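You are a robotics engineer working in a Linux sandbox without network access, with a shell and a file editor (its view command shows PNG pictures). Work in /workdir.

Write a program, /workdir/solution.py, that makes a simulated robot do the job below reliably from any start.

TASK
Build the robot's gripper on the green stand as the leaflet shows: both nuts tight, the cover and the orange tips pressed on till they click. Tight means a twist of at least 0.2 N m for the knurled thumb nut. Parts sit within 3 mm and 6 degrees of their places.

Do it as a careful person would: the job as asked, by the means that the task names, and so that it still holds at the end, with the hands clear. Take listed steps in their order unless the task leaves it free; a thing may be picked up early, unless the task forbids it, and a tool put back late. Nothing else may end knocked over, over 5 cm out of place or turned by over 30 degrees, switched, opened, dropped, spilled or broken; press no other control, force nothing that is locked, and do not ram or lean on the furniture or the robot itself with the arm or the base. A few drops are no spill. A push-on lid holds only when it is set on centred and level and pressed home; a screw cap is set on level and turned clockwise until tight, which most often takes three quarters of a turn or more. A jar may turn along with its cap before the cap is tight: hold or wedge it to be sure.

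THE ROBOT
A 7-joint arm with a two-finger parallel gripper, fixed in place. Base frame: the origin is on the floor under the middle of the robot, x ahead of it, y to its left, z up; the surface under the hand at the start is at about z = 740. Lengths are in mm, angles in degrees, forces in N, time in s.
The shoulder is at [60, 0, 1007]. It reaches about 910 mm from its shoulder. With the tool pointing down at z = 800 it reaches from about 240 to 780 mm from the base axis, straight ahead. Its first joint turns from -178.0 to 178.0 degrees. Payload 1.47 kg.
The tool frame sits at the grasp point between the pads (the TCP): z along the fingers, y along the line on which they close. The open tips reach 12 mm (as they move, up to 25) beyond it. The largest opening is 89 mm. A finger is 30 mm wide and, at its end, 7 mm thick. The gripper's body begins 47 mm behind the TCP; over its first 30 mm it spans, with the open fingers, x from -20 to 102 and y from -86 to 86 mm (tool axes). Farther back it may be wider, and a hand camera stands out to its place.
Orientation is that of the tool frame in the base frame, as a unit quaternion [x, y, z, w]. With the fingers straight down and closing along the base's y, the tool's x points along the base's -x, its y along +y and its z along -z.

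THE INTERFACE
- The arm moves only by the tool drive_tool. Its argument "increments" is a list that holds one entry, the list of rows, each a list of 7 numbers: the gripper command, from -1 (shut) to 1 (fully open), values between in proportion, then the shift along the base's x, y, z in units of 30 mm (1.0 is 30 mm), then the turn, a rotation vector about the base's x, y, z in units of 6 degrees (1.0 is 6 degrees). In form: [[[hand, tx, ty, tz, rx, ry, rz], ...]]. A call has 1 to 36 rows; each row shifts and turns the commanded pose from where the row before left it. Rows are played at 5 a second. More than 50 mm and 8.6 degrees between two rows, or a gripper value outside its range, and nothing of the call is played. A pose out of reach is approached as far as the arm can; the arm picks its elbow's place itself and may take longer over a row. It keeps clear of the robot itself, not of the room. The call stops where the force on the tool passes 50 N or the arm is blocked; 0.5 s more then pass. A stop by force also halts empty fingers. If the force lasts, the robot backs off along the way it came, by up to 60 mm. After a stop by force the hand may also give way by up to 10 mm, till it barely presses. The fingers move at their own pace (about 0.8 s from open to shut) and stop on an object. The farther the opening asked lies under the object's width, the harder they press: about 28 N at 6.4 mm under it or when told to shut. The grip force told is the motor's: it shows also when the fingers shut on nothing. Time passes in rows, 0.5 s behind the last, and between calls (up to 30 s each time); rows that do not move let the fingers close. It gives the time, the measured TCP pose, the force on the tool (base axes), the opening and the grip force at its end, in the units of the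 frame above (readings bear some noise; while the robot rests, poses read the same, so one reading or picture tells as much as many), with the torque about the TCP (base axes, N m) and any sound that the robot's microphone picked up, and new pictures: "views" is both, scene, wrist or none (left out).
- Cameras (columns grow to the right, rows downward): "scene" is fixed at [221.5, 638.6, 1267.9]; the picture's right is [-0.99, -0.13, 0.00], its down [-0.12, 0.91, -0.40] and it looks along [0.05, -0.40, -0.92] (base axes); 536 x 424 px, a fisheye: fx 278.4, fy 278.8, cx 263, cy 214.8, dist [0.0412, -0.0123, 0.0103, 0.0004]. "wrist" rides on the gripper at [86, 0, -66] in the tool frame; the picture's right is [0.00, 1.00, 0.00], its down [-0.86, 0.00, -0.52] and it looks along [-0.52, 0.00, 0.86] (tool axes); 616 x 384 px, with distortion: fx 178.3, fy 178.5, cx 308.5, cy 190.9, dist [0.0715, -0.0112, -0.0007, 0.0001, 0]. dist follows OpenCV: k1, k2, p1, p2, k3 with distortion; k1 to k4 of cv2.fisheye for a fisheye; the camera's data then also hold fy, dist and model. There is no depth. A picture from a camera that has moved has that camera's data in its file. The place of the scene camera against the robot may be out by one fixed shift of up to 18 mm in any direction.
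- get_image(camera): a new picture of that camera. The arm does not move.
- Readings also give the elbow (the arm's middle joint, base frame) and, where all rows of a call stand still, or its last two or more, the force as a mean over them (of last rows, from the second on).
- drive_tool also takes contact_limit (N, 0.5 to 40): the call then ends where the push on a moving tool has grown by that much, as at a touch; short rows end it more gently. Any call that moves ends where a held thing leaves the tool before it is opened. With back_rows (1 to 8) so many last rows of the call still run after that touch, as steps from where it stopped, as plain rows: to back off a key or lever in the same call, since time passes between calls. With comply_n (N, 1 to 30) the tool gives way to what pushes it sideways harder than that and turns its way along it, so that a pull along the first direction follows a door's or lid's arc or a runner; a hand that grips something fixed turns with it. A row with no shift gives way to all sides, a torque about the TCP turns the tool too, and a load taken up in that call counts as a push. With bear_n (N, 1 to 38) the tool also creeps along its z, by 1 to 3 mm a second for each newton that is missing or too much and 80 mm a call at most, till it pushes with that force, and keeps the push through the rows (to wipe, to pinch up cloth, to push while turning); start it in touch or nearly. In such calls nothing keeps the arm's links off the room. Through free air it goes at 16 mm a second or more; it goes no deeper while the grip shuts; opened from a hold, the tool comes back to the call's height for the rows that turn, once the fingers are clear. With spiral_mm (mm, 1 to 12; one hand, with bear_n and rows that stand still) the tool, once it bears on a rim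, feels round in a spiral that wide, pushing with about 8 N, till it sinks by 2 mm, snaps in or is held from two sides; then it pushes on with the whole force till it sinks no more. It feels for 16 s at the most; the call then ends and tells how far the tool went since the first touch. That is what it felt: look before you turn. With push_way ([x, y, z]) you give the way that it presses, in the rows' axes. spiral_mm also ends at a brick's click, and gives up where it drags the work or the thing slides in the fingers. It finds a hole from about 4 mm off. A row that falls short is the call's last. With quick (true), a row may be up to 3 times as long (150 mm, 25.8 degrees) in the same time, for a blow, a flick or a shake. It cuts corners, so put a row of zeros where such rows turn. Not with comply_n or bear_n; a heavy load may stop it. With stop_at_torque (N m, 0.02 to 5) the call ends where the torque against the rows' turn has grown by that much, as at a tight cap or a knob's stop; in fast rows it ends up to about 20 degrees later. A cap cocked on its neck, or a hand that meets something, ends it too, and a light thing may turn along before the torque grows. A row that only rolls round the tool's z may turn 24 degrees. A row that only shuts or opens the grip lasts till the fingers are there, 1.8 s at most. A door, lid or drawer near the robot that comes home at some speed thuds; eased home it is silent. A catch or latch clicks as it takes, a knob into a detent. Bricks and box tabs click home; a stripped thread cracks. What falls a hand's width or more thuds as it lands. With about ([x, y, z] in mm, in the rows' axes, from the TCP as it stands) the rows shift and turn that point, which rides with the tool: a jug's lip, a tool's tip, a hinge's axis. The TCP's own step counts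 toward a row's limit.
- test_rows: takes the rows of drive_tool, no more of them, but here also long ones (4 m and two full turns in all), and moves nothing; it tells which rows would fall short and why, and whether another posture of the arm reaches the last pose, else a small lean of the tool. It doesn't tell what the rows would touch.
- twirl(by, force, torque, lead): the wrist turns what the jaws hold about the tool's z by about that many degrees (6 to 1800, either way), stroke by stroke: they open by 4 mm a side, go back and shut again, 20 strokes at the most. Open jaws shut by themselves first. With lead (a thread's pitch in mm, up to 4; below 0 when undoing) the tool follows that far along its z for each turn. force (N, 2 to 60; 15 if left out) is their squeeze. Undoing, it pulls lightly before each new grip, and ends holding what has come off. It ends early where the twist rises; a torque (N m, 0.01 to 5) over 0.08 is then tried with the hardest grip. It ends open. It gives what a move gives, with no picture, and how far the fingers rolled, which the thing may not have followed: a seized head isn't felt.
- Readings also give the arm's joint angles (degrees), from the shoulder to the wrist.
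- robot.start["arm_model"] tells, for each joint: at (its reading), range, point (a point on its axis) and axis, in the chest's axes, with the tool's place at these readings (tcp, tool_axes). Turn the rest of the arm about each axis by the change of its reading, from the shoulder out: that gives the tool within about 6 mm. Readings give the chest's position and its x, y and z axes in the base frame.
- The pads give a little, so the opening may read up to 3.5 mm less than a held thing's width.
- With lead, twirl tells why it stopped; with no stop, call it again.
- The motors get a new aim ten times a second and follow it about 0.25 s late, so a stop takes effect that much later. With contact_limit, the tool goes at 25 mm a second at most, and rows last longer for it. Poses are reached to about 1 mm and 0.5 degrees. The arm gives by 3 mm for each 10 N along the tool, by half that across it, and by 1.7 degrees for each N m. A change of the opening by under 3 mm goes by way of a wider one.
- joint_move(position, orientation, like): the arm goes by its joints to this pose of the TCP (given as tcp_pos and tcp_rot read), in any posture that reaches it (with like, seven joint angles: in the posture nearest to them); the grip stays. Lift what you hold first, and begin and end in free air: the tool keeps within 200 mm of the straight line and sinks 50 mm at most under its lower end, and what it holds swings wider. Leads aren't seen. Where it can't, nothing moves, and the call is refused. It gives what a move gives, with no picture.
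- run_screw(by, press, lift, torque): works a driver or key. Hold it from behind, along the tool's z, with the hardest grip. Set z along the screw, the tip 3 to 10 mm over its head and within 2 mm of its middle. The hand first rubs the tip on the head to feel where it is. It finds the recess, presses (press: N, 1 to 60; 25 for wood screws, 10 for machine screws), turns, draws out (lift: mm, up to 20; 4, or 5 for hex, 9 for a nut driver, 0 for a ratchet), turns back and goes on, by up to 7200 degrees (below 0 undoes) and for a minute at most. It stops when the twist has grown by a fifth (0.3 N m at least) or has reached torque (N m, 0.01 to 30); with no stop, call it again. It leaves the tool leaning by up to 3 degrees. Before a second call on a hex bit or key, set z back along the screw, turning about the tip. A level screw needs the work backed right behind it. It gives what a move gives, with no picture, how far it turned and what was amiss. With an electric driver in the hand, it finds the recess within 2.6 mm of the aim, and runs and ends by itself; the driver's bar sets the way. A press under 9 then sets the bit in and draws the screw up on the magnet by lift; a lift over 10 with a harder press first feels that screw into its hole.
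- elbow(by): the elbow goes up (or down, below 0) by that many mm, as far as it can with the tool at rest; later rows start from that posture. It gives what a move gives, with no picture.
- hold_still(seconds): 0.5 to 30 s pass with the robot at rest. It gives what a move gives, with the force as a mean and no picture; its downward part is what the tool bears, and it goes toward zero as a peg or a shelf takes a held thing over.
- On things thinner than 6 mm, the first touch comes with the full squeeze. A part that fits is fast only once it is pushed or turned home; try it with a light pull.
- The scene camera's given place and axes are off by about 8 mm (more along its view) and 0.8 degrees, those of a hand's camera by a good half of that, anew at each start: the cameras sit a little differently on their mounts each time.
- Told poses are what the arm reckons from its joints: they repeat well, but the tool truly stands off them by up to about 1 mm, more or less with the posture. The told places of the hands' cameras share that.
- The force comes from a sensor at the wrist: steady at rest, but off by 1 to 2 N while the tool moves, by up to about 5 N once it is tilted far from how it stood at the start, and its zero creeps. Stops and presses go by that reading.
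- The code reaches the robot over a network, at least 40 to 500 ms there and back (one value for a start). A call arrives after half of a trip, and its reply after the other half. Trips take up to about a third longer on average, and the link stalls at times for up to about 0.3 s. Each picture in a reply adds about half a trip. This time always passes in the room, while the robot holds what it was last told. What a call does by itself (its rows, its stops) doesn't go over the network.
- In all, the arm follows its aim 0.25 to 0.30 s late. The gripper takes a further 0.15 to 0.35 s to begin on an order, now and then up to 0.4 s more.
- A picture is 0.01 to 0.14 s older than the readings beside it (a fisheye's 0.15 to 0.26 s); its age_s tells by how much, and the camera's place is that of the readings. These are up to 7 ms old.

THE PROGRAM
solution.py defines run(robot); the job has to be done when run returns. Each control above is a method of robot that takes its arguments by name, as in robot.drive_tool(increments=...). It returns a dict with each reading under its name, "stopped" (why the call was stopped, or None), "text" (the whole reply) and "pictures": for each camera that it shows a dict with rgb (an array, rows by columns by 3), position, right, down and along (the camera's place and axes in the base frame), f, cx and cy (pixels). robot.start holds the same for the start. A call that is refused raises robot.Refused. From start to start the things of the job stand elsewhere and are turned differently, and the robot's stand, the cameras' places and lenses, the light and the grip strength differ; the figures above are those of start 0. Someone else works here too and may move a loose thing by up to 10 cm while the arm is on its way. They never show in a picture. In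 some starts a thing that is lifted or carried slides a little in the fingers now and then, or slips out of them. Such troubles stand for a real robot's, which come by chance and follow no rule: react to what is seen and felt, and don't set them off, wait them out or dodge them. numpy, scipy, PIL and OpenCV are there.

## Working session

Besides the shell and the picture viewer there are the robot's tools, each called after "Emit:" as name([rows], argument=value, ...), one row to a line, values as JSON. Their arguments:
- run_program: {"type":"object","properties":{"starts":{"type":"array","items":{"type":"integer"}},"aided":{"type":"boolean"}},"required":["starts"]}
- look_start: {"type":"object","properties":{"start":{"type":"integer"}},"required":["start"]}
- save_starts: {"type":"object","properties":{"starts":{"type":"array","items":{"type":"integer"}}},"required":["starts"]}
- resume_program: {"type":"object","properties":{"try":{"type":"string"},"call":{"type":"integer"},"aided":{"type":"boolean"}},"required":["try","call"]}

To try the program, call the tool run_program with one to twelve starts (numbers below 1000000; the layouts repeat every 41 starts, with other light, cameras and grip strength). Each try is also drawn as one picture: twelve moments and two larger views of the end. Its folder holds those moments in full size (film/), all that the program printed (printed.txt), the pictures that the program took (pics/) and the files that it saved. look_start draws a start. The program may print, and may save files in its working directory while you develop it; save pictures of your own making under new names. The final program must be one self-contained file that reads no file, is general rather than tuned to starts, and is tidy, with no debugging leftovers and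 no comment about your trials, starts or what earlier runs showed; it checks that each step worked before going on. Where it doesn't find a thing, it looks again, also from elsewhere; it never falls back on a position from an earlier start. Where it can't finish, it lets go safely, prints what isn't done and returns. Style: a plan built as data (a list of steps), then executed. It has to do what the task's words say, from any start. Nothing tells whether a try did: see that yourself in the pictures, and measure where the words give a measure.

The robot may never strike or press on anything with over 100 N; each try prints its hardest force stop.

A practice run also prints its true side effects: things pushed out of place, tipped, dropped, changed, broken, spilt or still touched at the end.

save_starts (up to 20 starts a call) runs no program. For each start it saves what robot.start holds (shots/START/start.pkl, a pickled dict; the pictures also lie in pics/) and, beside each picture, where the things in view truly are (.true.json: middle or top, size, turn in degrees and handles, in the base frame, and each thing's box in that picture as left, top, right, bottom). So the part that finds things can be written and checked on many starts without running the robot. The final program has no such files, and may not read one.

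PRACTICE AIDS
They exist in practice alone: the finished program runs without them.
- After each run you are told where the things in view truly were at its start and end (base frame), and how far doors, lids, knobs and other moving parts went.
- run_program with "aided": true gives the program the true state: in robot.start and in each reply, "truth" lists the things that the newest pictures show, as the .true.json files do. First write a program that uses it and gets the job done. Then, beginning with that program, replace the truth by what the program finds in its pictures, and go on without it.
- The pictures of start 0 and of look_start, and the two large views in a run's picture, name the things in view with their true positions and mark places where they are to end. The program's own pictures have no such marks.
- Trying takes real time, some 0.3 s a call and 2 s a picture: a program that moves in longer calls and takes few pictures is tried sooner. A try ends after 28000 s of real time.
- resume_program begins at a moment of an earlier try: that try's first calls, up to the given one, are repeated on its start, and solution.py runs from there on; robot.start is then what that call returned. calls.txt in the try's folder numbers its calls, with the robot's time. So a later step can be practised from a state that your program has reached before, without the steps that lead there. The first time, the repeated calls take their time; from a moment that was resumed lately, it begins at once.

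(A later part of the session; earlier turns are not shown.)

Emit:
run_program(starts=[132,133,134,135,136,137,138,139,140,141,142,143], aided=true)

```text
start 132: the program ran to its end; ended at 2168 s after 906 calls; force stops 0; side effects: none; picture: runs/021_start132/film.png
truly, at the start (base frame, mm): brass centring ring middle [277.0, 708.0, 754.0], turned -127.0 degrees; steel dowel pin middle [318.0, 580.0, 762.0], turned 49.0 degrees; steel dowel pin middle [354.0, 549.0, 762.0], turned 49.0 degrees; black gripper housing middle [163.0, 490.0, 764.0], turned -52.0 degrees; brass pinion middle [291.0, 423.0, 747.0], turned -79.0 degrees; toothed steel jaw middle [361.0, 318.0, 762.0], turned 16.0 degrees; aluminium gripper finger middle [529.0, 214.0, 771.0], turned -106.0 degrees; toothed steel jaw middle [589.0, 315.0, 762.0], turned -132.0 degrees; aluminium gripper finger middle [434.0, 159.0, 771.0], turned 21.0 degrees; blue gripper cover middle [636.0, 216.0, 756.0], turned -48.0 degrees; knurled thumb nut middle [248.0, 318.0, 758.0], turned -2.0 degrees; orange grip tip middle [600.0, 45.0, 751.0], turned 156.0 degrees; knurled thumb nut middle [297.0, 794.0, 758.0], turned 73.0 degrees; orange grip tip middle [529.0, 411.0, 751.0], turned -51.0 degrees; cover rest middle [636.0, 216.0, 746.0], turned -48.0 degrees; bare collet chuck middle [735.0, 55.0, 789.0], turned -52.0 degrees
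truly, at the end (base frame, mm): black gripper housing middle [438.0, 395.0, 793.0], turned -45.0 degrees; brass pinion middle [438.0, 395.0, 803.0], turned -105.0 degrees; toothed steel jaw middle [267.0, 284.0, 748.0], turned 179.0 degrees; aluminium gripper finger middle [529.0, 214.0, 771.0], turned -106.0 degrees; toothed steel jaw middle [594.0, 311.0, 762.0], turned -146.0 degrees; aluminium gripper finger middle [434.0, 159.0, 771.0], turned 21.0 degrees; blue gripper cover middle [636.0, 216.0, 756.0], turned -48.0 degrees; knurled thumb nut middle [378.0, 455.0, 798.0], turned 70.0 degrees; orange grip tip middle [600.0, 45.0, 751.0], turned 156.0 degrees; knurled thumb nut middle [499.0, 334.0, 798.0], turned -52.0 degrees; dowel block middle [336.0, 564.0, 748.0], turned -41.0 degrees; cover rest middle [636.0, 216.0, 746.0], turned -48.0 degrees; gripper leaflet middle [596.0, 580.0, 873.0], turned -45.0 degrees
Setback: the dowel pin slipped out of the fingers.
Setback: the centring ring is not where it was.
Setback: the housing slipped out of the fingers.
Setback: the thumb nut slipped out of the fingers.
Setback: the pinion slipped out of the fingers.
Setback: the jaw has slid in the fingers.
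Setback: the jaw slipped out of the fingers.
Setback: the jaw slipped out of the fingers.
Stopped: the jaw could not be fitted. Not done: jaw, jaw, cover, finger, finger, orange tip, orange tip.

start 133: the program ran to its end; ended at 1270 s after 582 calls; force stops 0; side effects: none; picture: runs/021_start133/film.png
truly, at the start (base frame, mm): brass centring ring middle [440.0, 567.0, 754.0], turned -166.0 degrees; steel dowel pin middle [244.0, 604.0, 762.0], turned 18.0 degrees; steel dowel pin middle [258.0, 558.0, 762.0], turned 18.0 degrees; black gripper housing middle [198.0, 481.0, 764.0], turned 139.0 degrees; brass pinion middle [590.0, 300.0, 747.0], turned -108.0 degrees; toothed steel jaw middle [369.0, 371.0, 762.0], turned -120.0 degrees; aluminium gripper finger middle [639.0, 405.0, 771.0], turned 37.0 degrees; toothed steel jaw middle [415.0, 259.0, 762.0], turned -40.0 degrees; aluminium gripper finger middle [535.0, 512.0, 771.0], turned 115.0 degrees; blue gripper cover middle [666.0, 206.0, 756.0], turned -47.0 degrees; knurled thumb nut middle [349.0, 503.0, 758.0], turned -101.0 degrees; orange grip tip middle [709.0, 116.0, 751.0], turned -37.0 degrees; knurled thumb nut middle [377.0, 661.0, 758.0], turned 67.0 degrees; orange grip tip middle [489.0, 290.0, 751.0], turned 64.0 degrees; dowel block middle [251.0, 581.0, 748.0], turned -72.0 degrees
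truly, at the end (base frame, mm): black gripper housing middle [474.0, 430.0, 793.0], turned 135.0 degrees; aluminium gripper finger middle [500.0, 405.0, 852.0], turned 134.0 degrees; aluminium gripper finger middle [449.0, 456.0, 852.0], turned -45.0 degrees; blue gripper cover middle [474.0, 430.0, 814.0], turned 134.0 degrees; knurled thumb nut middle [414.0, 490.0, 798.0], turned -32.0 degrees; orange grip tip middle [496.0, 409.0, 880.0], turned 135.0 degrees; knurled thumb nut middle [534.0, 370.0, 798.0], turned -61.0 degrees; orange grip tip middle [453.0, 452.0, 880.0], turned 135.0 degrees; dowel block middle [252.0, 581.0, 748.0], turned -73.0 degrees; gripper leaflet middle [637.0, 601.0, 873.0], turned -43.0 degrees; cover rest middle [666.0, 206.0, 746.0], turned -47.0 degrees
Setback: the centring ring slipped out of the fingers.
Setback: the thumb nut slipped out of the fingers.
Setback: the orange tip slipped out of the fingers.
The gripper is built.

start 134: the program ran to its end; ended at 2033 s after 606 calls; force stops 0; side effects: gr finger0 on the floor; picture: runs/021_start134/film.png
truly, at the start (base frame, mm): brass centring ring middle [435.0, 514.0, 754.0], turned -126.0 degrees; black gripper housing middle [244.0, 400.0, 764.0], turned 120.0 degrees; brass pinion middle [302.0, 680.0, 747.0], turned -32.0 degrees; toothed steel jaw middle [329.0, 619.0, 762.0], turned 58.0 degrees; aluminium gripper finger middle [477.0, 173.0, 771.0], turned 120.0 degrees; toothed steel jaw middle [557.0, 393.0, 762.0], turned -115.0 degrees; aluminium gripper finger middle [487.0, 78.0, 771.0], turned -40.0 degrees; blue gripper cover middle [497.0, 270.0, 756.0], turned -68.0 degrees; knurled thumb nut middle [235.0, 597.0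, 758.0], turned 87.0 degrees; orange grip tip middle [625.0, 283.0, 751.0], turned -110.0 degrees; knurled thumb nut middle [102.0, 479.0, 758.0], turned 162.0 degrees; orange grip tip middle [415.0, 202.0, 751.0], turned 178.0 degrees; cover rest middle [497.0, 270.0, 746.0], turned -68.0 degrees; bare collet chuck middle [665.0, 126.0, 789.0], turned -52.0 degrees; green marker ring middle [608.0, 13.0, 747.0], turned 45.0 degrees
truly, at the end (base frame, mm): black gripper housing middle [368.0, 466.0, 793.0], turned 135.0 degrees; toothed steel jaw middle [356.0, 478.0, 818.0], turned -45.0 degrees; aluminium gripper finger middle [-72.0, 440.0, 13.0], turned -65.0 degrees; toothed steel jaw middle [380.0, 454.0, 818.0], turned 135.0 degrees; aluminium gripper finger middle [487.0, 78.0, 771.0], turned -40.0 degrees; blue gripper cover middle [368.0, 466.0, 814.0], turned -45.0 degrees; knurled thumb nut middle [308.0, 525.0, 798.0], turned 138.0 degrees; orange grip tip middle [625.0, 283.0, 751.0], turned -110.0 degrees; knurled thumb nut middle [428.0, 405.0, 798.0], turned -158.0 degrees; orange grip tip middle [415.0, 202.0, 751.0], turned 178.0 degrees; cover rest middle [497.0, 270.0, 746.0], turned -68.0 degrees; dowel block middle [137.0, 640.0, 748.0], turned -36.0 degrees; gripper leaflet middle [515.0, 652.0, 873.0], turned -45.0 degrees
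Setback: the centring ring slipped out of the fingers.
Setback: the finger slipped out of the fingers.
Setback: the finger lies where the hand cannot get at it.
Setback: the finger lies where the hand cannot get at it.
Setback: the finger lies where the hand cannot get at it.
Stopped: a finger is not to be found. Not done: finger, finger, orange tip, orange tip.

start 135: the program ran to its end; ended at 1332 s after 599 calls; force stops 0; side effects: none; picture: runs/021_start135/film.png
truly, at the start (base frame, mm): brass centring ring middle [168.0, 331.0, 754.0], turned 2.0 degrees; black gripper housing middle [88.0, 467.0, 764.0], turned -54.0 degrees; brass pinion middle [25.0, 427.0, 747.0], turned -86.0 degrees; toothed steel jaw middle [241.0, 395.0, 762.0], turned -81.0 degrees; aluminium gripper finger middle [606.0, 133.0, 771.0], turned -61.0 degrees; toothed steel jaw middle [282.0, 263.0, 762.0], turned -20.0 degrees; aluminium gripper finger middle [385.0, 201.0, 771.0], turned 44.0 degrees; blue gripper cover middle [608.0, 224.0, 756.0], turned -46.0 degrees; knurled thumb nut middle [284.0, 534.0, 758.0], turned -68.0 degrees; orange grip tip middle [367.0, 500.0, 751.0], turned 99.0 degrees; knurled thumb nut middle [282.0, 685.0, 758.0], turned 94.0 degrees; orange grip tip middle [412.0, 121.0, 751.0], turned -157.0 degrees; bare collet chuck middle [665.0, 55.0, 789.0], turned -52.0 degrees; green marker ring middle [608.0, -58.0, 747.0], turned 45.0 degrees; cover rest middle [608.0, 224.0, 746.0], turned -46.0 degrees; bare collet chuck middle [735.0, -16.0, 789.0], turned -41.0 degrees
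truly, at the end (base frame, mm): black gripper housing middle [368.0, 395.0, 793.0], turned -45.0 degrees; aluminium gripper finger middle [394.0, 370.0, 852.0], turned 135.0 degrees; aluminium gripper finger middle [342.0, 421.0, 852.0], turned -45.0 degrees; blue gripper cover middle [368.0, 395.0, 814.0], turned 135.0 degrees; knurled thumb nut middle [308.0, 455.0, 798.0], turned -42.0 degrees; orange grip tip middle [347.0, 417.0, 880.0], turned 135.0 degrees; knurled thumb nut middle [428.0, 334.0, 798.0], turned 5.0 degrees; orange grip tip middle [390.0, 374.0, 880.0], turned -45.0 degrees; gripper leaflet middle [564.0, 547.0, 873.0], turned -45.0 degrees; dowel block middle [214.0, 621.0, 748.0], turned -19.0 degrees; cover rest middle [608.0, 224.0, 746.0], turned -46.0 degrees
Setback: the centring ring slipped out of the fingers.
Setback: the thumb nut is not where it was.
Setback: the thumb nut slipped out of the fingers.
Setback: the orange tip slipped out of the fingers.
The gripper is built.

start 136: the program ran to its end; ended at 2029 s after 853 calls; force stops 0; side effects: none; picture: runs/021_start136/film.png
truly, at the start (base frame, mm): brass centring ring middle [446.0, 472.0, 754.0], turned 66.0 degrees; steel dowel pin middle [86.0, 729.0, 762.0], turned 69.0 degrees; steel dowel pin middle [130.0, 712.0, 762.0], turned 69.0 degrees; black gripper housing middle [9.0, 558.0, 764.0], turned -58.0 degrees; brass pinion middle [132.0, 368.0, 747.0], turned 25.0 degrees; toothed steel jaw middle [300.0, 302.0, 762.0], turned -112.0 degrees; aluminium gripper finger middle [509.0, 390.0, 771.0], turned 146.0 degrees; toothed steel jaw middle [154.0, 441.0, 762.0], turned -138.0 degrees; aluminium gripper finger middle [424.0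, 162.0, 771.0], turned -140.0 degrees; blue gripper cover middle [454.0, 312.0, 756.0], turned -42.0 degrees; knurled thumb nut middle [250.0, 599.0, 758.0], turned -139.0 degrees; orange grip tip middle [538.0, 316.0, 751.0], turned 77.0 degrees; knurled thumb nut middle [183.0, 646.0, 758.0], turned 6.0 degrees; orange grip tip middle [354.0, 187.0, 751.0], turned 178.0 degrees; dowel block middle [108.0, 720.0, 748.0], turned -21.0 degrees; gripper leaflet middle [469.0, 637.0, 873.0], turned -45.0 degrees
truly, at the end (base frame, mm): black gripper housing middle [297.0, 466.0, 793.0], turned -45.0 degrees; aluminium gripper finger middle [272.0, 492.0, 852.0], turned -45.0 degrees; aluminium gripper finger middle [322.0, 441.0, 852.0], turned 134.0 degrees; blue gripper cover middle [297.0, 466.0, 814.0], turned 135.0 degrees; knurled thumb nut middle [357.0, 405.0, 798.0], turned -101.0 degrees; orange grip tip middle [318.0, 446.0, 880.0], turned 135.0 degrees; knurled thumb nut middle [237.0, 525.0, 798.0], turned 58.0 degrees; orange grip tip middle [276.0, 488.0, 880.0], turned -45.0 degrees; cover rest middle [454.0, 311.0, 746.0], turned -42.0 degrees; gripper leaflet middle [470.0, 638.0, 873.0], turned -45.0 degrees
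Setback: the centring ring slipped out of the fingers.
Setback: the housing slipped out of the fingers.
Setback: the thumb nut slipped out of the fingers.
Setback: the jaw slipped out of the fingers.
Setback: the cover slipped out of the fingers.
Setback: the cover has slid in the fingers.
Setback: the cover slipped out of the fingers.
The gripper is built.

start 137: the program ran to its end; ended at 2549 s after 1169 calls; force stops 0; side effects: none; picture: runs/021_start137/film.png
truly, at the start (base frame, mm): brass centring ring middle [265.0, 333.0, 754.0], turned -11.0 degrees; steel dowel pin middle [79.0, 561.0, 762.0], turned 35.0 degrees; steel dowel pin middle [107.0, 522.0, 762.0], turned 35.0 degrees; black gripper housing middle [216.0, 497.0, 764.0], turned -138.0 degrees; brass pinion middle [339.0, 400.0, 747.0], turned 112.0 degrees; toothed steel jaw middle [239.0, 417.0, 762.0], turned 46.0 degrees; aluminium gripper finger middle [422.0, 309.0, 771.0], turned 38.0 degrees; toothed steel jaw middle [448.0, 508.0, 762.0], turned 41.0 degrees; aluminium gripper finger middle [434.0, 155.0, 771.0], turned 52.0 degrees; blue gripper cover middle [544.0, 223.0, 756.0], turned -52.0 degrees; knurled thumb nut middle [325.0, 706.0, 758.0], turned -146.0 degrees; orange grip tip middle [739.0, 235.0, 751.0], turned 36.0 degrees; knurled thumb nut middle [504.0, 411.0, 758.0], turned -66.0 degrees; orange grip tip middle [382.0, 238.0, 751.0], turned -172.0 degrees; dowel block middle [93.0, 542.0, 748.0], turned -55.0 degrees; gripper leaflet middle [576.0, 602.0, 873.0], turned -45.0 degrees
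truly, at the end (base frame, mm): black gripper housing middle [403.0, 431.0, 793.0], turned -45.0 degrees; aluminium gripper finger middle [379.0, 455.0, 852.0], turned -45.0 degrees; aluminium gripper finger middle [428.0, 405.0, 852.0], turned 135.0 degrees; blue gripper cover middle [403.0, 431.0, 814.0], turned 135.0 degrees; knurled thumb nut middle [463.0, 370.0, 798.0], turned 122.0 degrees; orange grip tip middle [424.0, 410.0, 880.0], turned 135.0 degrees; knurled thumb nut middle [343.0, 490.0, 798.0], turned 22.0 degrees; orange grip tip middle [383.0, 451.0, 880.0], turned -45.0 degrees; cover rest middle [544.0, 223.0, 746.0], turned -52.0 degrees; dowel block middle [93.0, 542.0, 748.0], turned -55.0 degrees; gripper leaflet middle [577.0, 605.0, 873.0], turned -45.0 degrees
Setback: the dowel pin slipped out of the fingers.
Setback: the dowel pin slipped out of the fingers.
Setback: the dowel pin lies where the hand cannot get at it.
Setback: the dowel pin is not between the fingers as it should be.
Setback: the dowel pin lies where the hand cannot get at it.
Setback: the fingers met something on the way to the dowel pin.
Setback: the dowel pin has shifted.
Setback: the dowel pin is not between the fingers as it should be.
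Setback: the orange tip slipped out of the fingers.
The gripper is built.

start 138: the program ran to its end; ended at 1354 s after 657 calls; force stops 0; side effects: none; picture: runs/021_start138/film.png
truly, at the start (base frame, mm): brass centring ring middle [304.0, 625.0, 754.0], turned -131.0 degrees; steel dowel pin middle [214.0, 751.0, 762.0], turned 57.0 degrees; steel dowel pin middle [254.0, 724.0, 762.0], turned 57.0 degrees; black gripper housing middle [128.0, 563.0, 764.0], turned 134.0 degrees; brass pinion middle [351.0, 465.0, 747.0], turned -21.0 degrees; toothed steel jaw middle [516.0, 148.0, 762.0], turned 41.0 degrees; aluminium gripper finger middle [595.0, 124.0, 771.0], turned -90.0 degrees; toothed steel jaw middle [637.0, 213.0, 762.0], turned 35.0 degrees; aluminium gripper finger middle [388.0, 319.0, 771.0], turned -139.0 degrees; blue gripper cover middle [549.0, 376.0, 756.0], turned -70.0 degrees; knurled thumb nut middle [468.0, 580.0, 758.0], turned 41.0 degrees; orange grip tip middle [278.0, 501.0, 751.0], turned 9.0 degrees; knurled thumb nut middle [236.0, 572.0, 758.0], turned -77.0 degrees; orange grip tip middle [581.0, 253.0, 751.0], turned 17.0 degrees
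truly, at the end (base frame, mm): black gripper housing middle [403.0, 501.0, 793.0], turned 135.0 degrees; aluminium gripper finger middle [428.0, 477.0, 852.0], turned 135.0 degrees; aluminium gripper finger middle [378.0, 527.0, 852.0], turned -45.0 degrees; blue gripper cover middle [403.0, 501.0, 814.0], turned -45.0 degrees; knurled thumb nut middle [463.0, 440.0, 798.0], turned 112.0 degrees; orange grip tip middle [382.0, 523.0, 880.0], turned -45.0 degrees; knurled thumb nut middle [343.0, 561.0, 798.0], turned -27.0 degrees; orange grip tip middle [424.0, 481.0, 880.0], turned 135.0 degrees; cover rest middle [549.0, 376.0, 746.0], turned -70.0 degrees; gripper leaflet middle [576.0, 673.0, 873.0], turned -45.0 degrees; dowel block middle [234.0, 737.0, 748.0], turned -33.0 degrees
Setback: the dowel pin slipped out of the fingers.
Setback: the dowel pin has shifted.
Setback: the thumb nut slipped out of the fingers.
Setback: the pinion slipped out of the fingers.
Setback: the pinion is not between the fingers as it should be.
The gripper is built.

start 139: the program ran to its end; ended at 1372 s after 545 calls; force stops 0; side effects: none; picture: runs/021_start139/film.png
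truly, at the start (base frame, mm): brass centring ring middle [464.0, 394.0, 754.0], turned -105.0 degrees; black gripper housing middle [34.0, 464.0, 764.0], turned -50.0 degrees; brass pinion middle [191.0, 472.0, 747.0], turned -119.0 degrees; toothed steel jaw middle [231.0, 392.0, 762.0], turned -29.0 degrees; aluminium gripper finger middle [424.0, 77.0, 771.0], turned 28.0 degrees; toothed steel jaw middle [337.0, 256.0, 762.0], turned 23.0 degrees; aluminium gripper finger middle [271.0, 333.0, 771.0], turned -135.0 degrees; blue gripper cover middle [480.0, 200.0, 756.0], turned -21.0 degrees; knurled thumb nut middle [238.0, 644.0, 758.0], turned -69.0 degrees; orange grip tip middle [447.0, 121.0, 751.0], turned -143.0 degrees; knurled thumb nut middle [305.0, 551.0, 758.0], turned -107.0 degrees; orange grip tip middle [609.0, 213.0, 751.0], turned -111.0 degrees; gripper leaflet middle [484.0, 608.0, 873.0], turned -42.0 degrees; cover rest middle [480.0, 200.0, 746.0], turned -21.0 degrees
truly, at the end (base frame, mm): black gripper housing middle [333.0, 430.0, 793.0], turned -45.0 degrees; brass pinion middle [333.0, 430.0, 803.0], turned 163.0 degrees; toothed steel jaw middle [321.0, 442.0, 818.0], turned -45.0 degrees; aluminium gripper finger middle [424.0, 77.0, 771.0], turned 28.0 degrees; toothed steel jaw middle [345.0, 418.0, 818.0], turned 135.0 degrees; aluminium gripper finger middle [271.0, 333.0, 771.0], turned -135.0 degrees; blue gripper cover middle [412.0, 309.0, 754.0], turned 46.0 degrees; knurled thumb nut middle [393.0, 370.0, 798.0], turned -30.0 degrees; orange grip tip middle [447.0, 121.0, 751.0], turned -143.0 degrees; knurled thumb nut middle [272.0, 490.0, 798.0], turned -39.0 degrees; orange grip tip middle [609.0, 213.0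, 751.0], turned -111.0 degrees; dowel block middle [159.0, 574.0, 748.0], turned -71.0 degrees; cover rest middle [480.0, 200.0, 746.0], turned -21.0 degrees; gripper leaflet middle [484.0, 608.0, 873.0], turned -42.0 degrees
Setback: the thumb nut slipped out of the fingers.
Setback: the pinion slipped out of the fingers.
Setback: the cover slipped out of the fingers.
Setback: the cover lies where the hand cannot get at it.
Setback: the cover lies where the hand cannot get at it.
Setback: the cover lies where the hand cannot get at it.
Stopped: a cover is not to be found. Not done: cover, finger, finger, orange tip, orange tip.

start 140: the program ran to its end; ended at 2022 s after 1100 calls; force stops 0; side effects: none; picture: runs/021_start140/film.png
truly, at the start (base frame, mm): brass centring ring middle [314.0, 531.0, 754.0], turned -60.0 degrees; steel dowel pin middle [182.0, 597.0, 762.0], turned 50.0 degrees; black gripper housing middle [135.0, 464.0, 764.0], turned -47.0 degrees; brass pinion middle [418.0, 469.0, 747.0], turned -105.0 degrees; toothed steel jaw middle [333.0, 282.0, 762.0], turned 40.0 degrees; aluminium gripper finger middle [390.0, 93.0, 771.0], turned 7.0 degrees; toothed steel jaw middle [390.0, 200.0, 762.0], turned 179.0 degrees; aluminium gripper finger middle [221.0, 235.0, 771.0], turned 157.0 degrees; blue gripper cover middle [491.0, 86.0, 756.0], turned -41.0 degrees; knurled thumb nut middle [69.0, 610.0, 758.0], turned -137.0 degrees; orange grip tip middle [511.0, 377.0, 751.0], turned -144.0 degrees; knurled thumb nut middle [229.0, 325.0, 758.0], turned 66.0 degrees; orange grip tip middle [619.0, 226.0, 751.0], turned 14.0 degrees; cover rest middle [491.0, 86.0, 746.0], turned -41.0 degrees; bare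 collet chuck middle [700.0, 20.0, 789.0], turned -52.0 degrees; green marker ring middle [643.0, -93.0, 747.0], turned 45.0 degrees
truly, at the end (base frame, mm): brass centring ring middle [314.0, 531.0, 754.0], turned -60.0 degrees; steel dowel pin middle [269.0, 728.0, 746.0], turned 76.0 degrees; steel dowel pin middle [378.0, 385.0, 773.0], turned 15.0 degrees; black gripper housing middle [135.0, 464.0, 764.0], turned -47.0 degrees; brass pinion middle [418.0, 469.0, 747.0], turned -105.0 degrees; toothed steel jaw middle [333.0, 282.0, 762.0], turned 40.0 degrees; aluminium gripper finger middle [390.0, 93.0, 771.0], turned 7.0 degrees; toothed steel jaw middle [390.0, 200.0, 762.0], turned 179.0 degrees; aluminium gripper finger middle [221.0, 235.0, 771.0], turned 157.0 degrees; blue gripper cover middle [491.0, 86.0, 756.0], turned -41.0 degrees; knurled thumb nut middle [69.0, 610.0, 758.0], turned -137.0 degrees; orange grip tip middle [511.0, 377.0, 751.0], turned -144.0 degrees; knurled thumb nut middle [229.0, 325.0, 758.0], turned 66.0 degrees; orange grip tip middle [619.0, 226.0, 751.0], turned 14.0 degrees; cover rest middle [491.0, 86.0, 746.0], turned -41.0 degrees; gripper leaflet middle [582.0, 518.0, 873.0], turned -47.0 degrees
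Setback: the dowel pin slipped out of the fingers.
Setback: the dowel pin lies where the hand cannot get at it.
Setback: the dowel pin lies where the hand cannot get at it.
Setback: the dowel pin lies where the hand cannot get at it.
Setback: the dowel pin lies where the hand cannot get at it.
Setback: the dowel pin lies where the hand cannot get at it.
Setback: the dowel pin lies where the hand cannot get at it.
Setback: the dowel pin lies where the hand cannot get at it.
Setback: the dowel pin is not where it was.
Setback: the dowel pin lies where the hand cannot get at it.
Setback: the dowel pin lies where the hand cannot get at it.
Setback: the dowel pin lies where the hand cannot get at it.
Stopped: a dowel pin is not to be found. Not done: dowel pin, centring ring, housing, thumb nut, thumb nut, pinion, jaw, jaw, cover, finger, finger, orange tip, orange tip.

start 141: the program ran to its end; ended at 1809 s after 859 calls; force stops 0; side effects: none; picture: runs/021_start141/film.png
truly, at the start (base frame, mm): brass centring ring middle [353.0, 95.0, 754.0], turned -129.0 degrees; steel dowel pin middle [549.0, 444.0, 762.0], turned -9.0 degrees; steel dowel pin middle [541.0, 396.0, 762.0], turned -9.0 degrees; black gripper housing middle [424.0, 452.0, 764.0], turned 102.0 degrees; brass pinion middle [625.0, 485.0, 747.0], turned 151.0 degrees; toothed steel jaw middle [462.0, 110.0, 762.0], turned -115.0 degrees; aluminium gripper finger middle [717.0, -109.0, 771.0], turned -95.0 degrees; toothed steel jaw middle [460.0, 245.0, 762.0], turned -174.0 degrees; aluminium gripper finger middle [783.0, -78.0, 771.0], turned -116.0 degrees; blue gripper cover middle [611.0, -84.0, 756.0], turned -124.0 degrees; knurled thumb nut middle [674.0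, 415.0, 758.0], turned -21.0 degrees; orange grip tip middle [505.0, -124.0, 751.0], turned 0.0 degrees; knurled thumb nut middle [604.0, 366.0, 758.0], turned 85.0 degrees; orange grip tip middle [680.0, 126.0, 751.0], turned 149.0 degrees; cover rest middle [611.0, -84.0, 746.0], turned -124.0 degrees; bare collet chuck middle [559.0, -281.0, 789.0], turned -97.0 degrees
truly, at the end (base frame, mm): black gripper housing middle [589.0, 169.0, 793.0], turned 90.0 degrees; aluminium gripper finger middle [590.0, 206.0, 852.0], turned -90.0 degrees; aluminium gripper finger middle [590.0, 134.0, 852.0], turned 90.0 degrees; blue gripper cover middle [589.0, 169.0, 814.0], turned -90.0 degrees; knurled thumb nut middle [589.0, 84.0, 798.0], turned 44.0 degrees; orange grip tip middle [590.0, 140.0, 880.0], turned 90.0 degrees; knurled thumb nut middle [589.0, 254.0, 798.0], turned 135.0 degrees; orange grip tip middle [590.0, 200.0, 881.0], turned -90.0 degrees; dowel block middle [545.0, 420.0, 748.0], turned -99.0 degrees; cover rest middle [611.0, -84.0, 746.0], turned -124.0 degrees; gripper leaflet middle [834.0, 169.0, 873.0], turned -90.0 degrees
Setback: the thumb nut did not go in.
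Setback: the thumb nut slipped out of the fingers.
Setback: the finger slipped out of the fingers.
Setback: the finger slipped out of the fingers.
Setback: the orange tip slipped out of the fingers.
Setback: the orange tip has slid in the fingers.
Setback: the orange tip slipped out of the fingers.
The gripper is built.

start 142: the program ran to its end; ended at 1344 s after 534 calls; force stops 0; side effects: none; picture: runs/021_start142/film.png
truly, at the start (base frame, mm): brass centring ring middle [344.0, -72.0, 754.0], turned 98.0 degrees; steel dowel pin middle [450.0, 285.0, 762.0], turned -2.0 degrees; steel dowel pin middle [449.0, 237.0, 762.0], turned -2.0 degrees; black gripper housing middle [360.0, 180.0, 764.0], turned -103.0 degrees; brass pinion middle [269.0, -74.0, 747.0], turned -158.0 degrees; toothed steel jaw middle [358.0, 1.0, 762.0], turned 19.0 degrees; aluminium gripper finger middle [408.0, -106.0, 771.0], turned -111.0 degrees; toothed steel jaw middle [317.0, -372.0, 762.0], turned -99.0 degrees; aluminium gripper finger middle [576.0, -222.0, 771.0], turned -60.0 degrees; blue gripper cover middle [382.0, -240.0, 756.0], turned -57.0 degrees; knurled thumb nut middle [442.0, 162.0, 758.0], turned 141.0 degrees; orange grip tip middle [547.0, -419.0, 751.0], turned 10.0 degrees; knurled thumb nut middle [591.0, 147.0, 758.0], turned 64.0 degrees; orange grip tip middle [584.0, -43.0, 751.0], turned -45.0 degrees; cover rest middle [382.0, -240.0, 746.0], turned -57.0 degrees; bare collet chuck middle [459.0, -481.0, 789.0], turned -97.0 degrees
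truly, at the end (base frame, mm): black gripper housing middle [489.0, -30.0, 793.0], turned 90.0 degrees; aluminium gripper finger middle [489.0, 5.0, 852.0], turned -90.0 degrees; aluminium gripper finger middle [490.0, -67.0, 852.0], turned 90.0 degrees; blue gripper cover middle [489.0, -30.0, 814.0], turned -90.0 degrees; knurled thumb nut middle [489.0, 54.0, 798.0], turned -163.0 degrees; orange grip tip middle [490.0, -61.0, 880.0], turned -90.0 degrees; knurled thumb nut middle [489.0, -116.0, 798.0], turned -34.0 degrees; orange grip tip middle [490.0, -1.0, 880.0], turned -90.0 degrees; cover rest middle [382.0, -240.0, 746.0], turned -57.0 degrees; dowel block middle [450.0, 261.0, 748.0], turned -92.0 degrees; gripper leaflet middle [733.0, -31.0, 873.0], turned -90.0 degrees
Setback: the housing slipped out of the fingers.
Setback: the thumb nut slipped out of the fingers.
Setback: the cover slipped out of the fingers.
Setback: the finger slipped out of the fingers.
Setback: the finger has slid in the fingers.
The gripper is built.

start 143: the program ran to its end; ended at 1557 s after 704 calls; force stops 1, the hardest at 50 N; side effects: none; picture: runs/021_start143/film.png
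truly, at the start (base frame, mm): brass centring ring middle [639.0, 151.0, 754.0], turned 22.0 degrees; steel dowel pin middle [533.0, 372.0, 762.0], turned 10.0 degrees; steel dowel pin middle [542.0, 325.0, 762.0], turned 10.0 degrees; black gripper housing middle [380.0, 437.0, 764.0], turned -84.0 degrees; brass pinion middle [508.0, 513.0, 747.0], turned 89.0 degrees; toothed steel jaw middle [445.0, 119.0, 762.0], turned 79.0 degrees; aluminium gripper finger middle [476.0, -82.0, 771.0], turned -65.0 degrees; toothed steel jaw middle [610.0, 234.0, 762.0], turned 138.0 degrees; aluminium gripper finger middle [360.0, 137.0, 771.0], turned 37.0 degrees; blue gripper cover middle [577.0, -35.0, 756.0], turned -112.0 degrees; knurled thumb nut middle [371.0, 240.0, 758.0], turned -124.0 degrees; orange grip tip middle [421.0, 292.0, 751.0], turned -41.0 degrees; knurled thumb nut middle [619.0, 505.0, 758.0], turned 5.0 degrees; orange grip tip middle [461.0, 218.0, 751.0], turned 72.0 degrees
truly, at the end (base frame, mm): black gripper housing middle [539.0, 169.0, 793.0], turned -90.0 degrees; aluminium gripper finger middle [540.0, 133.0, 852.0], turned 90.0 degrees; aluminium gripper finger middle [540.0, 206.0, 852.0], turned -90.0 degrees; blue gripper cover middle [540.0, 169.0, 814.0], turned -90.0 degrees; knurled thumb nut middle [539.0, 254.0, 798.0], turned -72.0 degrees; orange grip tip middle [540.0, 139.0, 880.0], turned 90.0 degrees; knurled thumb nut middle [539.0, 84.0, 798.0], turned 58.0 degrees; orange grip tip middle [540.0, 200.0, 880.0], turned -90.0 degrees; dowel block middle [539.0, 347.0, 748.0], turned -80.0 degrees; cover rest middle [585.0, -39.0, 746.0], turned -114.0 degrees; gripper leaflet middle [774.0, 172.0, 873.0], turned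 -88.0 degrees
Setback: the dowel pin slipped out of the fingers.
Setback: the fingers met something on the way to the dowel pin.
Setback: the dowel pin has shifted.
Setback: the pinion slipped out of the fingers.
Setback: the cover slipped out of the fingers.
The gripper is built.
```

```bash
cd /workdir/runs; grep "^##" 021_start132/log.txt | grep -v "## thing\|## gap\|## relocate\|## touch\|## drift" | sed -n '/jaw/,$p' | cut -c4-135 | head -70
```

```text
grasp jaw [-0.4, -109.2, 21.8] y62 t0 direct True lean 0/0 to t0 w20 h0.0 p0.1 q0.4
hand jaw TRUTH d[-2.1, -0.1, -11.8] yaw0.4 tilt1 tool x [1.0, 0.0, -0.0] SLID [-0.9, 0.8, -9.0] TRUTH d[-1.6, -0.0, -2.2] yaw0.4 til
Setback: the jaw has slid in the fingers.
hand jaw TRUTH d[1.2, -1.2, -1.8] yaw-0.5 tilt2 tool x [-0.3, 1.0, 0.0]
lose jaw [-201.0, -26.0, 25.0]
sight jaw 0.6 [-201.0, -26.4, 21.8] y105 t0 TRUTH d[1.0, -0.5, 0.3] yaw-0.2 tilt0
grasp jaw [-201.0, -26.4, 21.8] y105 t0 direct True lean 0/0 to t0 w20 h0.0 p0.0 q0.4
lose jaw [-133.0, -22.0, 129.0]
Setback: the jaw slipped out of the fingers.
sight jaw 0.53 [-158.2, -100.1, 10.6] y-121 t145 TRUTH d[0.0, -1.0, 0.4] yaw-0.2 tilt145
grasp jaw [-158.2, -100.1, 10.6] y-121 t145 direct False lean 9/47 to t111 w42 h15.0 p0.7 q2.4
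hand jaw TRUTH d[0.1, -0.2, 0.3] yaw-0.1 tilt111 tool x [-0.6, 0.8, 0.2]
lose jaw [-95.0, -164.0, 9.0]
sight jaw 0.58 [-95.7, -165.7, 7.9] y-10 t111 TRUTH d[0.5, -1.2, 0.1] yaw-0.7 tilt112
grasp jaw [-95.7, -165.7, 7.9] y-10 t111 direct False lean 21/69 to t29 w43 h5.5 p1.4 q3.5
hand jaw TRUTH d[0.7, 0.4, -0.0] yaw1.1 tilt30 tool x [-0.4, 0.8, 0.4]
lose jaw [-69.0, -171.0, 35.0]
sight jaw 0.54 [-39.1, -142.7, 7.9] y-71 t111 TRUTH d[0.4, -0.1, 0.1] yaw0.1 tilt112
grasp jaw [-39.1, -142.7, 7.9] y-71 t111 direct False lean 44/59 to t29 w43 h8.5 p2.3 q3.0
hand jaw TRUTH d[0.5, -0.6, -0.1] yaw0.8 tilt31 tool x [-0.3, 1.0, -0.0]
lose jaw [-64.0, -175.0, 31.0]
sight jaw 0.61 [-38.5, -199.1, 7.9] y-136 t111 TRUTH d[1.2, -0.3, 0.1] yaw-0.2 tilt112
grasp jaw [-38.5, -199.1, 7.9] y-136 t111 direct False lean 21/69 to t29 w43 h5.5 p1.2 q3.5
hand jaw TRUTH d[0.7, 0.5, -0.5] yaw0.0 tilt30 tool x [-0.4, 0.8, 0.4]
lose jaw [-69.0, -171.0, 35.0]
sight jaw 0.56 [-43.3, -145.6, 7.9] y-69 t111 TRUTH d[0.4, -0.1, 0.1] yaw0.1 tilt112
grasp jaw [-43.3, -145.6, 7.9] y-69 t111 direct False lean 44/59 to t29 w43 h8.5 p2.3 q3.0
hand jaw TRUTH d[0.4, -1.0, -0.3] yaw-0.3 tilt30 tool x [-0.3, 1.0, 0.0]
lose jaw [-69.0, -176.0, 31.0]
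sight jaw 0.59 [-44.7, -197.4, 7.9] y-133 t111 TRUTH d[0.3, -0.5, 0.1] yaw-0.5 tilt112
grasp jaw [-44.7, -197.4, 7.9] y-133 t111 direct False lean 21/69 to t29 w43 h5.5 p1.2 q3.5
hand jaw TRUTH d[0.6, 0.8, 0.1] yaw0.3 tilt30 tool x [-0.4, 0.8, 0.4]
lose jaw [-70.0, -171.0, 35.0]
sight jaw 0.53 [-46.7, -147.1, 7.9] y-66 t111 TRUTH d[0.3, -0.6, 0.1] yaw-0.6 tilt112
grasp jaw [-46.7, -147.1, 7.9] y-66 t111 direct False lean 44/59 to t29 w43 h8.5 p2.3 q3.0
hand jaw TRUTH d[0.2, -0.8, 0.3] yaw0.2 tilt30 tool x [-0.3, 1.0, 0.0]
lose jaw [-73.0, -180.0, 30.0]
sight jaw 0.61 [-45.8, -203.0, 7.9] y-135 t111 TRUTH d[0.8, 0.1, 0.1] yaw-0.7 tilt112
grasp jaw [162.3, 49.9, 21.7] y-87 t0 direct True lean 0/0 to t0 w20 h0.0 p0.1 q0.3
lose jaw [168.0, 51.0, 120.0]
Setback: the jaw slipped out of the fingers.
sight jaw 0.53 [169.5, 51.3, 21.8] y-102 t0 TRUTH d[0.4, -1.1, 0.3] yaw0.6 tilt0
grasp jaw [-45.8, -203.0, 7.9] y-135 t111 direct False lean 21/69 to t29 w43 h5.5 p1.2 q3.5
hand jaw TRUTH d[0.1, -0.1, 0.2] yaw0.9 tilt31 tool x [-0.4, 0.8, 0.4]
lose jaw [-70.0, -171.0, 34.0]
sight jaw 0.57 [-35.0, -145.7, 7.9] y-72 t111 TRUTH d[-0.1, -0.6, 0.1] yaw-0.7 tilt112
grasp jaw [-35.0, -145.7, 7.9] y-72 t111 direct False lean 44/59 to t29 w43 h8.5 p2.3 q3.0
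hand jaw TRUTH d[0.2, -0.7, 0.1] yaw-0.1 tilt30 tool x [-0.3, 1.0, 0.0]
lose jaw [-65.0, -176.0, 31.0]
sight jaw 0.6 [-37.6, -198.3, 7.9] y-134 t111 TRUTH d[-0.3, -0.3, 0.1] yaw-0.9 tilt112
grasp jaw [-37.6, -198.3, 7.9] y-134 t111 direct False lean 21/69 to t29 w43 h5.5 p1.2 q3.5
hand jaw TRUTH d[0.5, 0.3, 0.4] yaw0.8 tilt30 tool x [-0.4, 0.8, 0.4]
lose jaw [-70.0, -171.0, 34.0]
sight jaw 0.56 [-42.9, -145.8, 7.9] y-71 t111 TRUTH d[0.7, -0.6, 0.1] yaw-0.6 tilt112
grasp jaw [-42.9, -145.8, 7.9] y-71 t111 direct False lean 44/59 to t29 w43 h8.5 p2.3 q3.0
hand jaw TRUTH d[0.1, -0.7, -0.4] yaw0.0 tilt30 tool x [-0.3, 1.0, -0.0]
lose jaw [-69.0, -175.0, 31.0]
sight jaw 0.61 [-41.0, -198.1, 7.9] y-131 t111 TRUTH d[0.2, -0.5, 0.1] yaw-0.6 tilt112
grasp jaw [-41.0, -198.1, 7.9] y-131 t111 direct False lean 21/69 to t29 w43 h5.5 p1.2 q3.5
hand jaw TRUTH d[1.1, -0.5, -0.0] yaw-0.2 tilt30 tool x [-0.4, 0.8, 0.4]
lose jaw [-70.0, -171.0, 34.0]
sight jaw 0.57 [-41.6, -144.1, 7.9] y-69 t111 TRUTH d[0.1, -0.2, 0.1] yaw-0.8 tilt112
grasp jaw [-41.6, -144.1, 7.9] y-69 t111 direct False lean 44/59 to t29 w43 h8.5 p2.3 q3.0
hand jaw TRUTH d[-0.6, -1.1, -0.1] yaw0.0 tilt30 tool x [-0.3, 1.0, -0.0]
lose jaw [-68.0, -176.0, 31.0]
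Stopped: the jaw could not be fitted. Not done: jaw, jaw, cover, finger, finger, orange tip, orange tip.
```

```bash
cd /workdir/runs; for s in 134:finger 139:cover 140:dowel; do grep "^##" 021_start${s%%:*}/log.txt | grep -v "## thing\|## gap\|## relocate\|## touch\|## drift" | grep -B2 -A9 "FORCED DROP ${s##*:}" | cut -c4-135 | head -14; echo; done
```

```text
placed cover TRUTH d[-0.1, 0.7, 0.0] yaw0.0 tilt0
grasp finger [284.7, -129.3, 31.0] y165 t0 direct True lean 0/0 to t0 w30 h0.0 p0.3 q0.3
FORCED DROP finger 19 31
lose finger [86.0, -48.0, 219.0]
Setback: the finger slipped out of the fingers.
sight finger 0.3 [21.2, -37.9, 30.0] y-91 t90 TRUTH d[337.3, -151.4, 1.0] yaw96.3 tilt0
sight finger 0.36 [21.6, -37.6, 30.0] y-91 t90 TRUTH d[336.9, -151.8, 1.0] yaw95.8 tilt0
sight finger 0.28 [17.4, -46.5, 30.0] y92 t90 TRUTH d[341.1, -142.9, 1.0] yaw-86.8 tilt0
sight finger 0.18 [60.7, -47.4, 30.0] y-87 t90 TRUTH d[297.8, -141.9, 1.0] yaw91.7 tilt0
grasp finger [21.6, -37.6, 30.0] y-91 t90 None
lose finger [22.0, -38.0, 30.0]
Setback: the finger lies where the hand cannot get at it.

placed jaw TRUTH d[-0.6, 0.2, 0.3] yaw0.0 tilt0
grasp cover [267.0, -58.4, 16.0] y-156 t0 direct True lean 0/0 to t0 w56 h0.0 p0.2 q0.3
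FORCED DROP cover 11 25
lose cover [149.0, -33.0, 190.0]
Setback: the cover slipped out of the fingers.
sight cover 0.71 [141.7, -29.4, 14.6] y91 t21 TRUTH d[-0.8, 0.0, -0.6] yaw0.1 tilt21
grasp cover [141.7, -29.4, 14.6] y91 t21 None
lose cover [142.0, -29.0, 15.0]
Setback: the cover lies where the hand cannot get at it.
sight cover 0.52 [141.2, -29.3, 13.7] y91 t22 TRUTH d[-0.3, -0.1, 0.3] yaw0.1 tilt21
grasp cover [141.2, -29.3, 13.7] y91 t22 None
lose cover [141.0, -29.0, 14.0]

placed dowel pin TRUTH d[-0.4, -0.3, 0.0] yaw0.0 tilt0
grasp dowel pin [-324.8, 12.2, 22.0] y-175 t0 direct True lean 0/0 to t0 w12 h0.0 p0.1 q0.0
FORCED DROP dowel pin 4 19
lose dowel pin [-226.0, 9.0, 121.0]
Setback: the dowel pin slipped out of the fingers.
sight dowel pin 0.23 [-350.8, 15.8, 11.9] y-51 t79 TRUTH d[-5.1, 149.1, -5.9] yaw0.0 tilt90
sight dowel pin 0.46 [-356.9, 166.0, 5.7] y-145 t90 TRUTH d[1.0, -1.1, 0.3] yaw0.0 tilt90
grasp dowel pin [-356.9, 166.0, 5.7] y-145 t90 None
lose dowel pin [-357.0, 166.0, 6.0]
Setback: the dowel pin lies where the hand cannot get at it.
sight dowel pin 0.29 [-358.1, 168.1, 5.7] y-147 t90 TRUTH d[2.2, -3.2, 0.3] yaw-0.0 tilt90
sight dowel pin 0.37 [-356.6, 165.6, 5.7] y-149 t90 TRUTH d[0.7, -0.7, 0.3] yaw0.0 tilt90
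```

```bash
cd /workdir/runs; grep "^##" 021_start137/log.txt | grep -v "## thing\|## gap\|## touch\|## drift\|dowel block\|## lose" | sed -n '1,/centring/p' | cut -c4-125 | head -75
```

```text
faults {13: 0.3471109119030351, 0: 0.15164400730885647, 1: 0.4340404656083615} 13
grasp dowel pin [-274.7, -145.6, 22.0] y170 t0 direct True lean 0/0 to t0 w12 h0.0 p0.0 q0.0
relocate dowel pin 0.44 [0.1, -0.4, 0.0] TRUTH d[0.5, 1.7, 0.0] yaw-0.0 tilt0
relocate dowel pin 0.59 [0.8, -0.1, 0.0] TRUTH d[-0.2, 1.2, 0.0] yaw-0.0 tilt0
FORCED DROP dowel pin 0 16
Setback: the dowel pin slipped out of the fingers.
sight dowel pin 0.55 [-274.0, -145.4, 22.0] y170 t0 TRUTH d[0.9, 0.6, 0.0] yaw-0.0 tilt0
grasp dowel pin [-274.0, -145.4, 22.0] y170 t0 direct True lean 0/0 to t0 w12 h0.0 p0.0 q0.0
relocate dowel pin 0.38 [-0.2, -0.4, 0.0] TRUTH d[0.8, 1.0, 0.0] yaw-0.0 tilt0
relocate dowel pin 0.6 [0.3, -0.2, 0.0] TRUTH d[0.4, 0.9, 0.0] yaw-0.0 tilt0
relocate dowel pin 0.54 [-0.4, 0.0, 0.0] TRUTH d[0.4, 1.3, 0.0] yaw-0.0 tilt0
placed dowel pin TRUTH d[0.1, 1.1, 0.0] yaw-0.0 tilt0
grasp dowel pin [-321.9, -136.6, 22.0] y170 t0 direct True lean 0/0 to t0 w12 h0.0 p0.1 q0.0
relocate dowel pin 0.42 [-0.4, -0.6, 0.0] TRUTH d[0.4, 1.0, 0.0] yaw-0.0 tilt0
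relocate dowel pin 0.59 [0.6, -0.4, 0.0] TRUTH d[-0.3, 0.9, 0.0] yaw-0.0 tilt0
FORCED DROP dowel pin 6 20
Setback: the dowel pin slipped out of the fingers.
sight dowel pin 0.31 [-214.5, -110.0, 20.1] y-88 t80 TRUTH d[-6.4, 10.5, -3.1] yaw-0.0 tilt32
sight dowel pin 0.27 [-169.2, 147.6, 5.7] y-0 t90 TRUTH d[133.5, -146.5, 27.3] yaw0.0 tilt0
sight dowel pin 0.24 [40.9, 141.0, 5.7] y-0 t90 TRUTH d[-76.6, -139.9, 27.3] yaw0.0 tilt0
sight dowel pin 0.21 [-170.6, 147.7, 5.7] y-1 t90 TRUTH d[134.9, -146.6, 27.3] yaw0.0 tilt0
grasp dowel pin [-214.5, -110.0, 20.1] y-88 t80 None
Setback: the dowel pin lies where the hand cannot get at it.
sight dowel pin 0.22 [-225.7, -88.4, 5.7] y-101 t90 TRUTH d[4.8, -11.1, 11.3] yaw0.0 tilt32
sight dowel pin 0.26 [-192.7, 148.0, 5.7] y2 t90 TRUTH d[157.0, -146.9, 27.3] yaw-0.0 tilt0
sight dowel pin 0.28 [-149.8, 147.1, 5.7] y-1 t90 TRUTH d[114.1, -146.0, 27.3] yaw-0.0 tilt0
sight dowel pin 0.24 [-222.7, -77.4, 5.7] y-105 t90 TRUTH d[1.8, -22.1, 11.3] yaw-0.0 tilt32
sight dowel pin 0.37 [69.9, 148.1, 19.7] y177 t94 TRUTH d[-105.6, -147.0, 13.3] yaw0.0 tilt0
sight dowel pin 0.21 [75.4, 151.0, 17.5] y91 t91 TRUTH d[-111.1, -150.0, 15.5] yaw-0.0 tilt0
sight dowel pin 0.2 [-71.8, 141.1, 5.7] y-180 t90 TRUTH d[36.1, -140.0, 27.3] yaw0.0 tilt0
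sight dowel pin 0.19 [-220.2, -79.1, 5.7] y-104 t90 TRUTH d[-0.7, -20.4, 11.3] yaw-0.0 tilt32
grasp dowel pin [69.9, 148.1, 19.7] y177 t94 direct False lean 44/0 to t90 w34 h3.5 p4.0 q0.4
relocate dowel pin 0.35 [2.7, 2.5, 0.0] TRUTH d[-105.8, -149.4, 13.3] yaw0.0 tilt0
grasp dowel pin [70.1, 150.4, 19.7] y172 t94 direct False lean 30/0 to t90 w34 h5.5 p3.1 q0.3
relocate dowel pin 0.31 [0.1, 0.9, 0.0] TRUTH d[-105.3, -149.3, 13.3] yaw-0.0 tilt0
relocate dowel pin 0.31 [-0.5, 0.0, 0.0] TRUTH d[-104.9, -148.9, 13.3] yaw0.0 tilt0
Setback: the dowel pin is not between the fingers as it should be.
sight dowel pin 0.18 [-22.1, 155.3, 20.8] y127 t77 TRUTH d[-13.6, -154.3, 12.2] yaw-0.0 tilt0
sight dowel pin 0.25 [-85.3, 143.2, 5.7] y-180 t90 TRUTH d[49.6, -142.1, 27.3] yaw0.0 tilt0
sight dowel pin 0.29 [-221.5, -82.2, 5.7] y72 t90 TRUTH d[0.6, -17.3, 11.3] yaw0.0 tilt32
sight dowel pin 0.3 [-214.1, -97.2, 17.0] y45 t0 TRUTH d[-6.8, -2.3, 0.0] yaw0.0 tilt32
grasp dowel pin [-214.1, -97.2, 17.0] y45 t0 None
Setback: the dowel pin lies where the hand cannot get at it.
sight dowel pin 0.2 [-221.9, -75.5, 5.7] y-97 t90 TRUTH d[1.0, -24.0, 11.3] yaw-0.0 tilt32
sight dowel pin 0.23 [-222.2, -75.9, 5.7] y-100 t90 TRUTH d[1.3, -23.6, 11.3] yaw0.0 tilt32
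sight dowel pin 0.22 [-230.7, -98.6, 17.0] y45 t0 TRUTH d[9.8, -0.8, 0.0] yaw0.0 tilt32
sight dowel pin 0.23 [-231.4, -99.9, 17.0] y45 t0 TRUTH d[10.6, 0.4, 0.0] yaw0.0 tilt32
sight dowel pin 0.19 [167.7, -70.3, 17.0] y45 t0 TRUTH d[-203.4, 71.4, 16.0] yaw0.0 tilt0
sight dowel pin 0.39 [179.1, 154.1, 18.0] y153 t91 TRUTH d[-214.8, -153.0, 15.0] yaw-0.0 tilt0
sight dowel pin 0.34 [178.5, 154.2, 17.9] y-91 t90 TRUTH d[-214.2, -153.1, 15.1] yaw0.0 tilt0
sight dowel pin 0.26 [-59.0, 143.3, 5.7] y-180 t90 TRUTH d[23.3, -142.2, 27.3] yaw0.0 tilt0
grasp dowel pin [178.5, 154.2, 17.9] y-91 t90 direct False lean 56/0 to t90 w12 h8.0 p6.7 q0.0
relocate dowel pin 0.23 [0.5, -1.1, 0.0] TRUTH d[-215.3, -153.1, 15.1] yaw-0.0 tilt0
Setback: the fingers met something on the way to the dowel pin.
sight dowel pin 0.16 [41.6, 57.9, 19.9] y45 t28 TRUTH d[-77.3, -56.8, 13.1] yaw-0.0 tilt0
sight dowel pin 0.29 [192.5, -34.5, 5.7] y-97 t90 TRUTH d[-228.2, 35.5, 27.3] yaw-0.0 tilt0
sight dowel pin 0.26 [-222.8, -83.2, 5.7] y73 t90 TRUTH d[1.9, -16.2, 11.3] yaw-0.0 tilt32
sight dowel pin 0.22 [-77.8, 143.6, 17.0] y45 t0 TRUTH d[42.1, -142.5, 16.0] yaw0.0 tilt0
sight dowel pin 0.24 [-48.7, 139.5, 5.7] y178 t90 TRUTH d[13.0, -138.5, 27.3] yaw-0.0 tilt0
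sight dowel pin 0.19 [-133.0, -28.2, 5.7] y-91 t90 TRUTH d[97.3, 29.2, 27.3] yaw-0.0 tilt0
sight dowel pin 0.38 [-220.4, -83.2, 5.7] y86 t90 TRUTH d[-0.4, -16.3, 11.3] yaw-0.0 tilt32
sight dowel pin 0.24 [-213.7, -115.3, 5.7] y-84 t90 TRUTH d[-7.2, 15.8, 11.3] yaw-0.0 tilt32
grasp dowel pin [-220.4, -83.2, 5.7] y86 t90 direct False lean 0/0 to t90 w34 h5.5 p0.6 q0.3
relocate dowel pin 0.35 [-0.2, 1.4, 0.0] TRUTH d[1.7, -17.1, 11.3] yaw0.0 tilt32
grasp dowel pin [-222.6, -82.4, 5.7] y90 t90 direct False lean 0/0 to t90 w34 h5.5 p0.3 q0.3
relocate dowel pin 0.33 [1.7, -1.6, 0.0] TRUTH d[0.6, -17.2, 11.3] yaw0.0 tilt32
relocate dowel pin 0.35 [-0.3, 3.1, 0.0] TRUTH d[1.5, -19.2, 11.3] yaw-0.0 tilt32
Setback: the dowel pin has shifted.
grasp dowel pin [-222.4, -80.3, 5.7] y89 t90 direct False lean 0/0 to t90 w34 h5.5 p0.2 q0.3
relocate dowel pin 0.43 [0.7, 3.2, 0.0] TRUTH d[2.2, -21.9, 11.3] yaw-0.0 tilt32
grasp dowel pin [-223.1, -77.6, 5.7] y85 t90 direct False lean 0/0 to t90 w34 h2.5 p2.7 q0.3
relocate dowel pin 0.39 [1.1, -1.5, 0.0] TRUTH d[1.1, -21.6, 11.3] yaw-0.0 tilt32
relocate dowel pin 0.43 [1.1, 1.5, 0.0] TRUTH d[-24.3, 6.2, 0.3] yaw-0.0 tilt90
Setback: the dowel pin is not between the fingers as it should be.
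sight dowel pin 0.54 [-261.3, -79.2, 5.7] y-158 t90 TRUTH d[1.5, 1.6, 0.3] yaw0.0 tilt90
```

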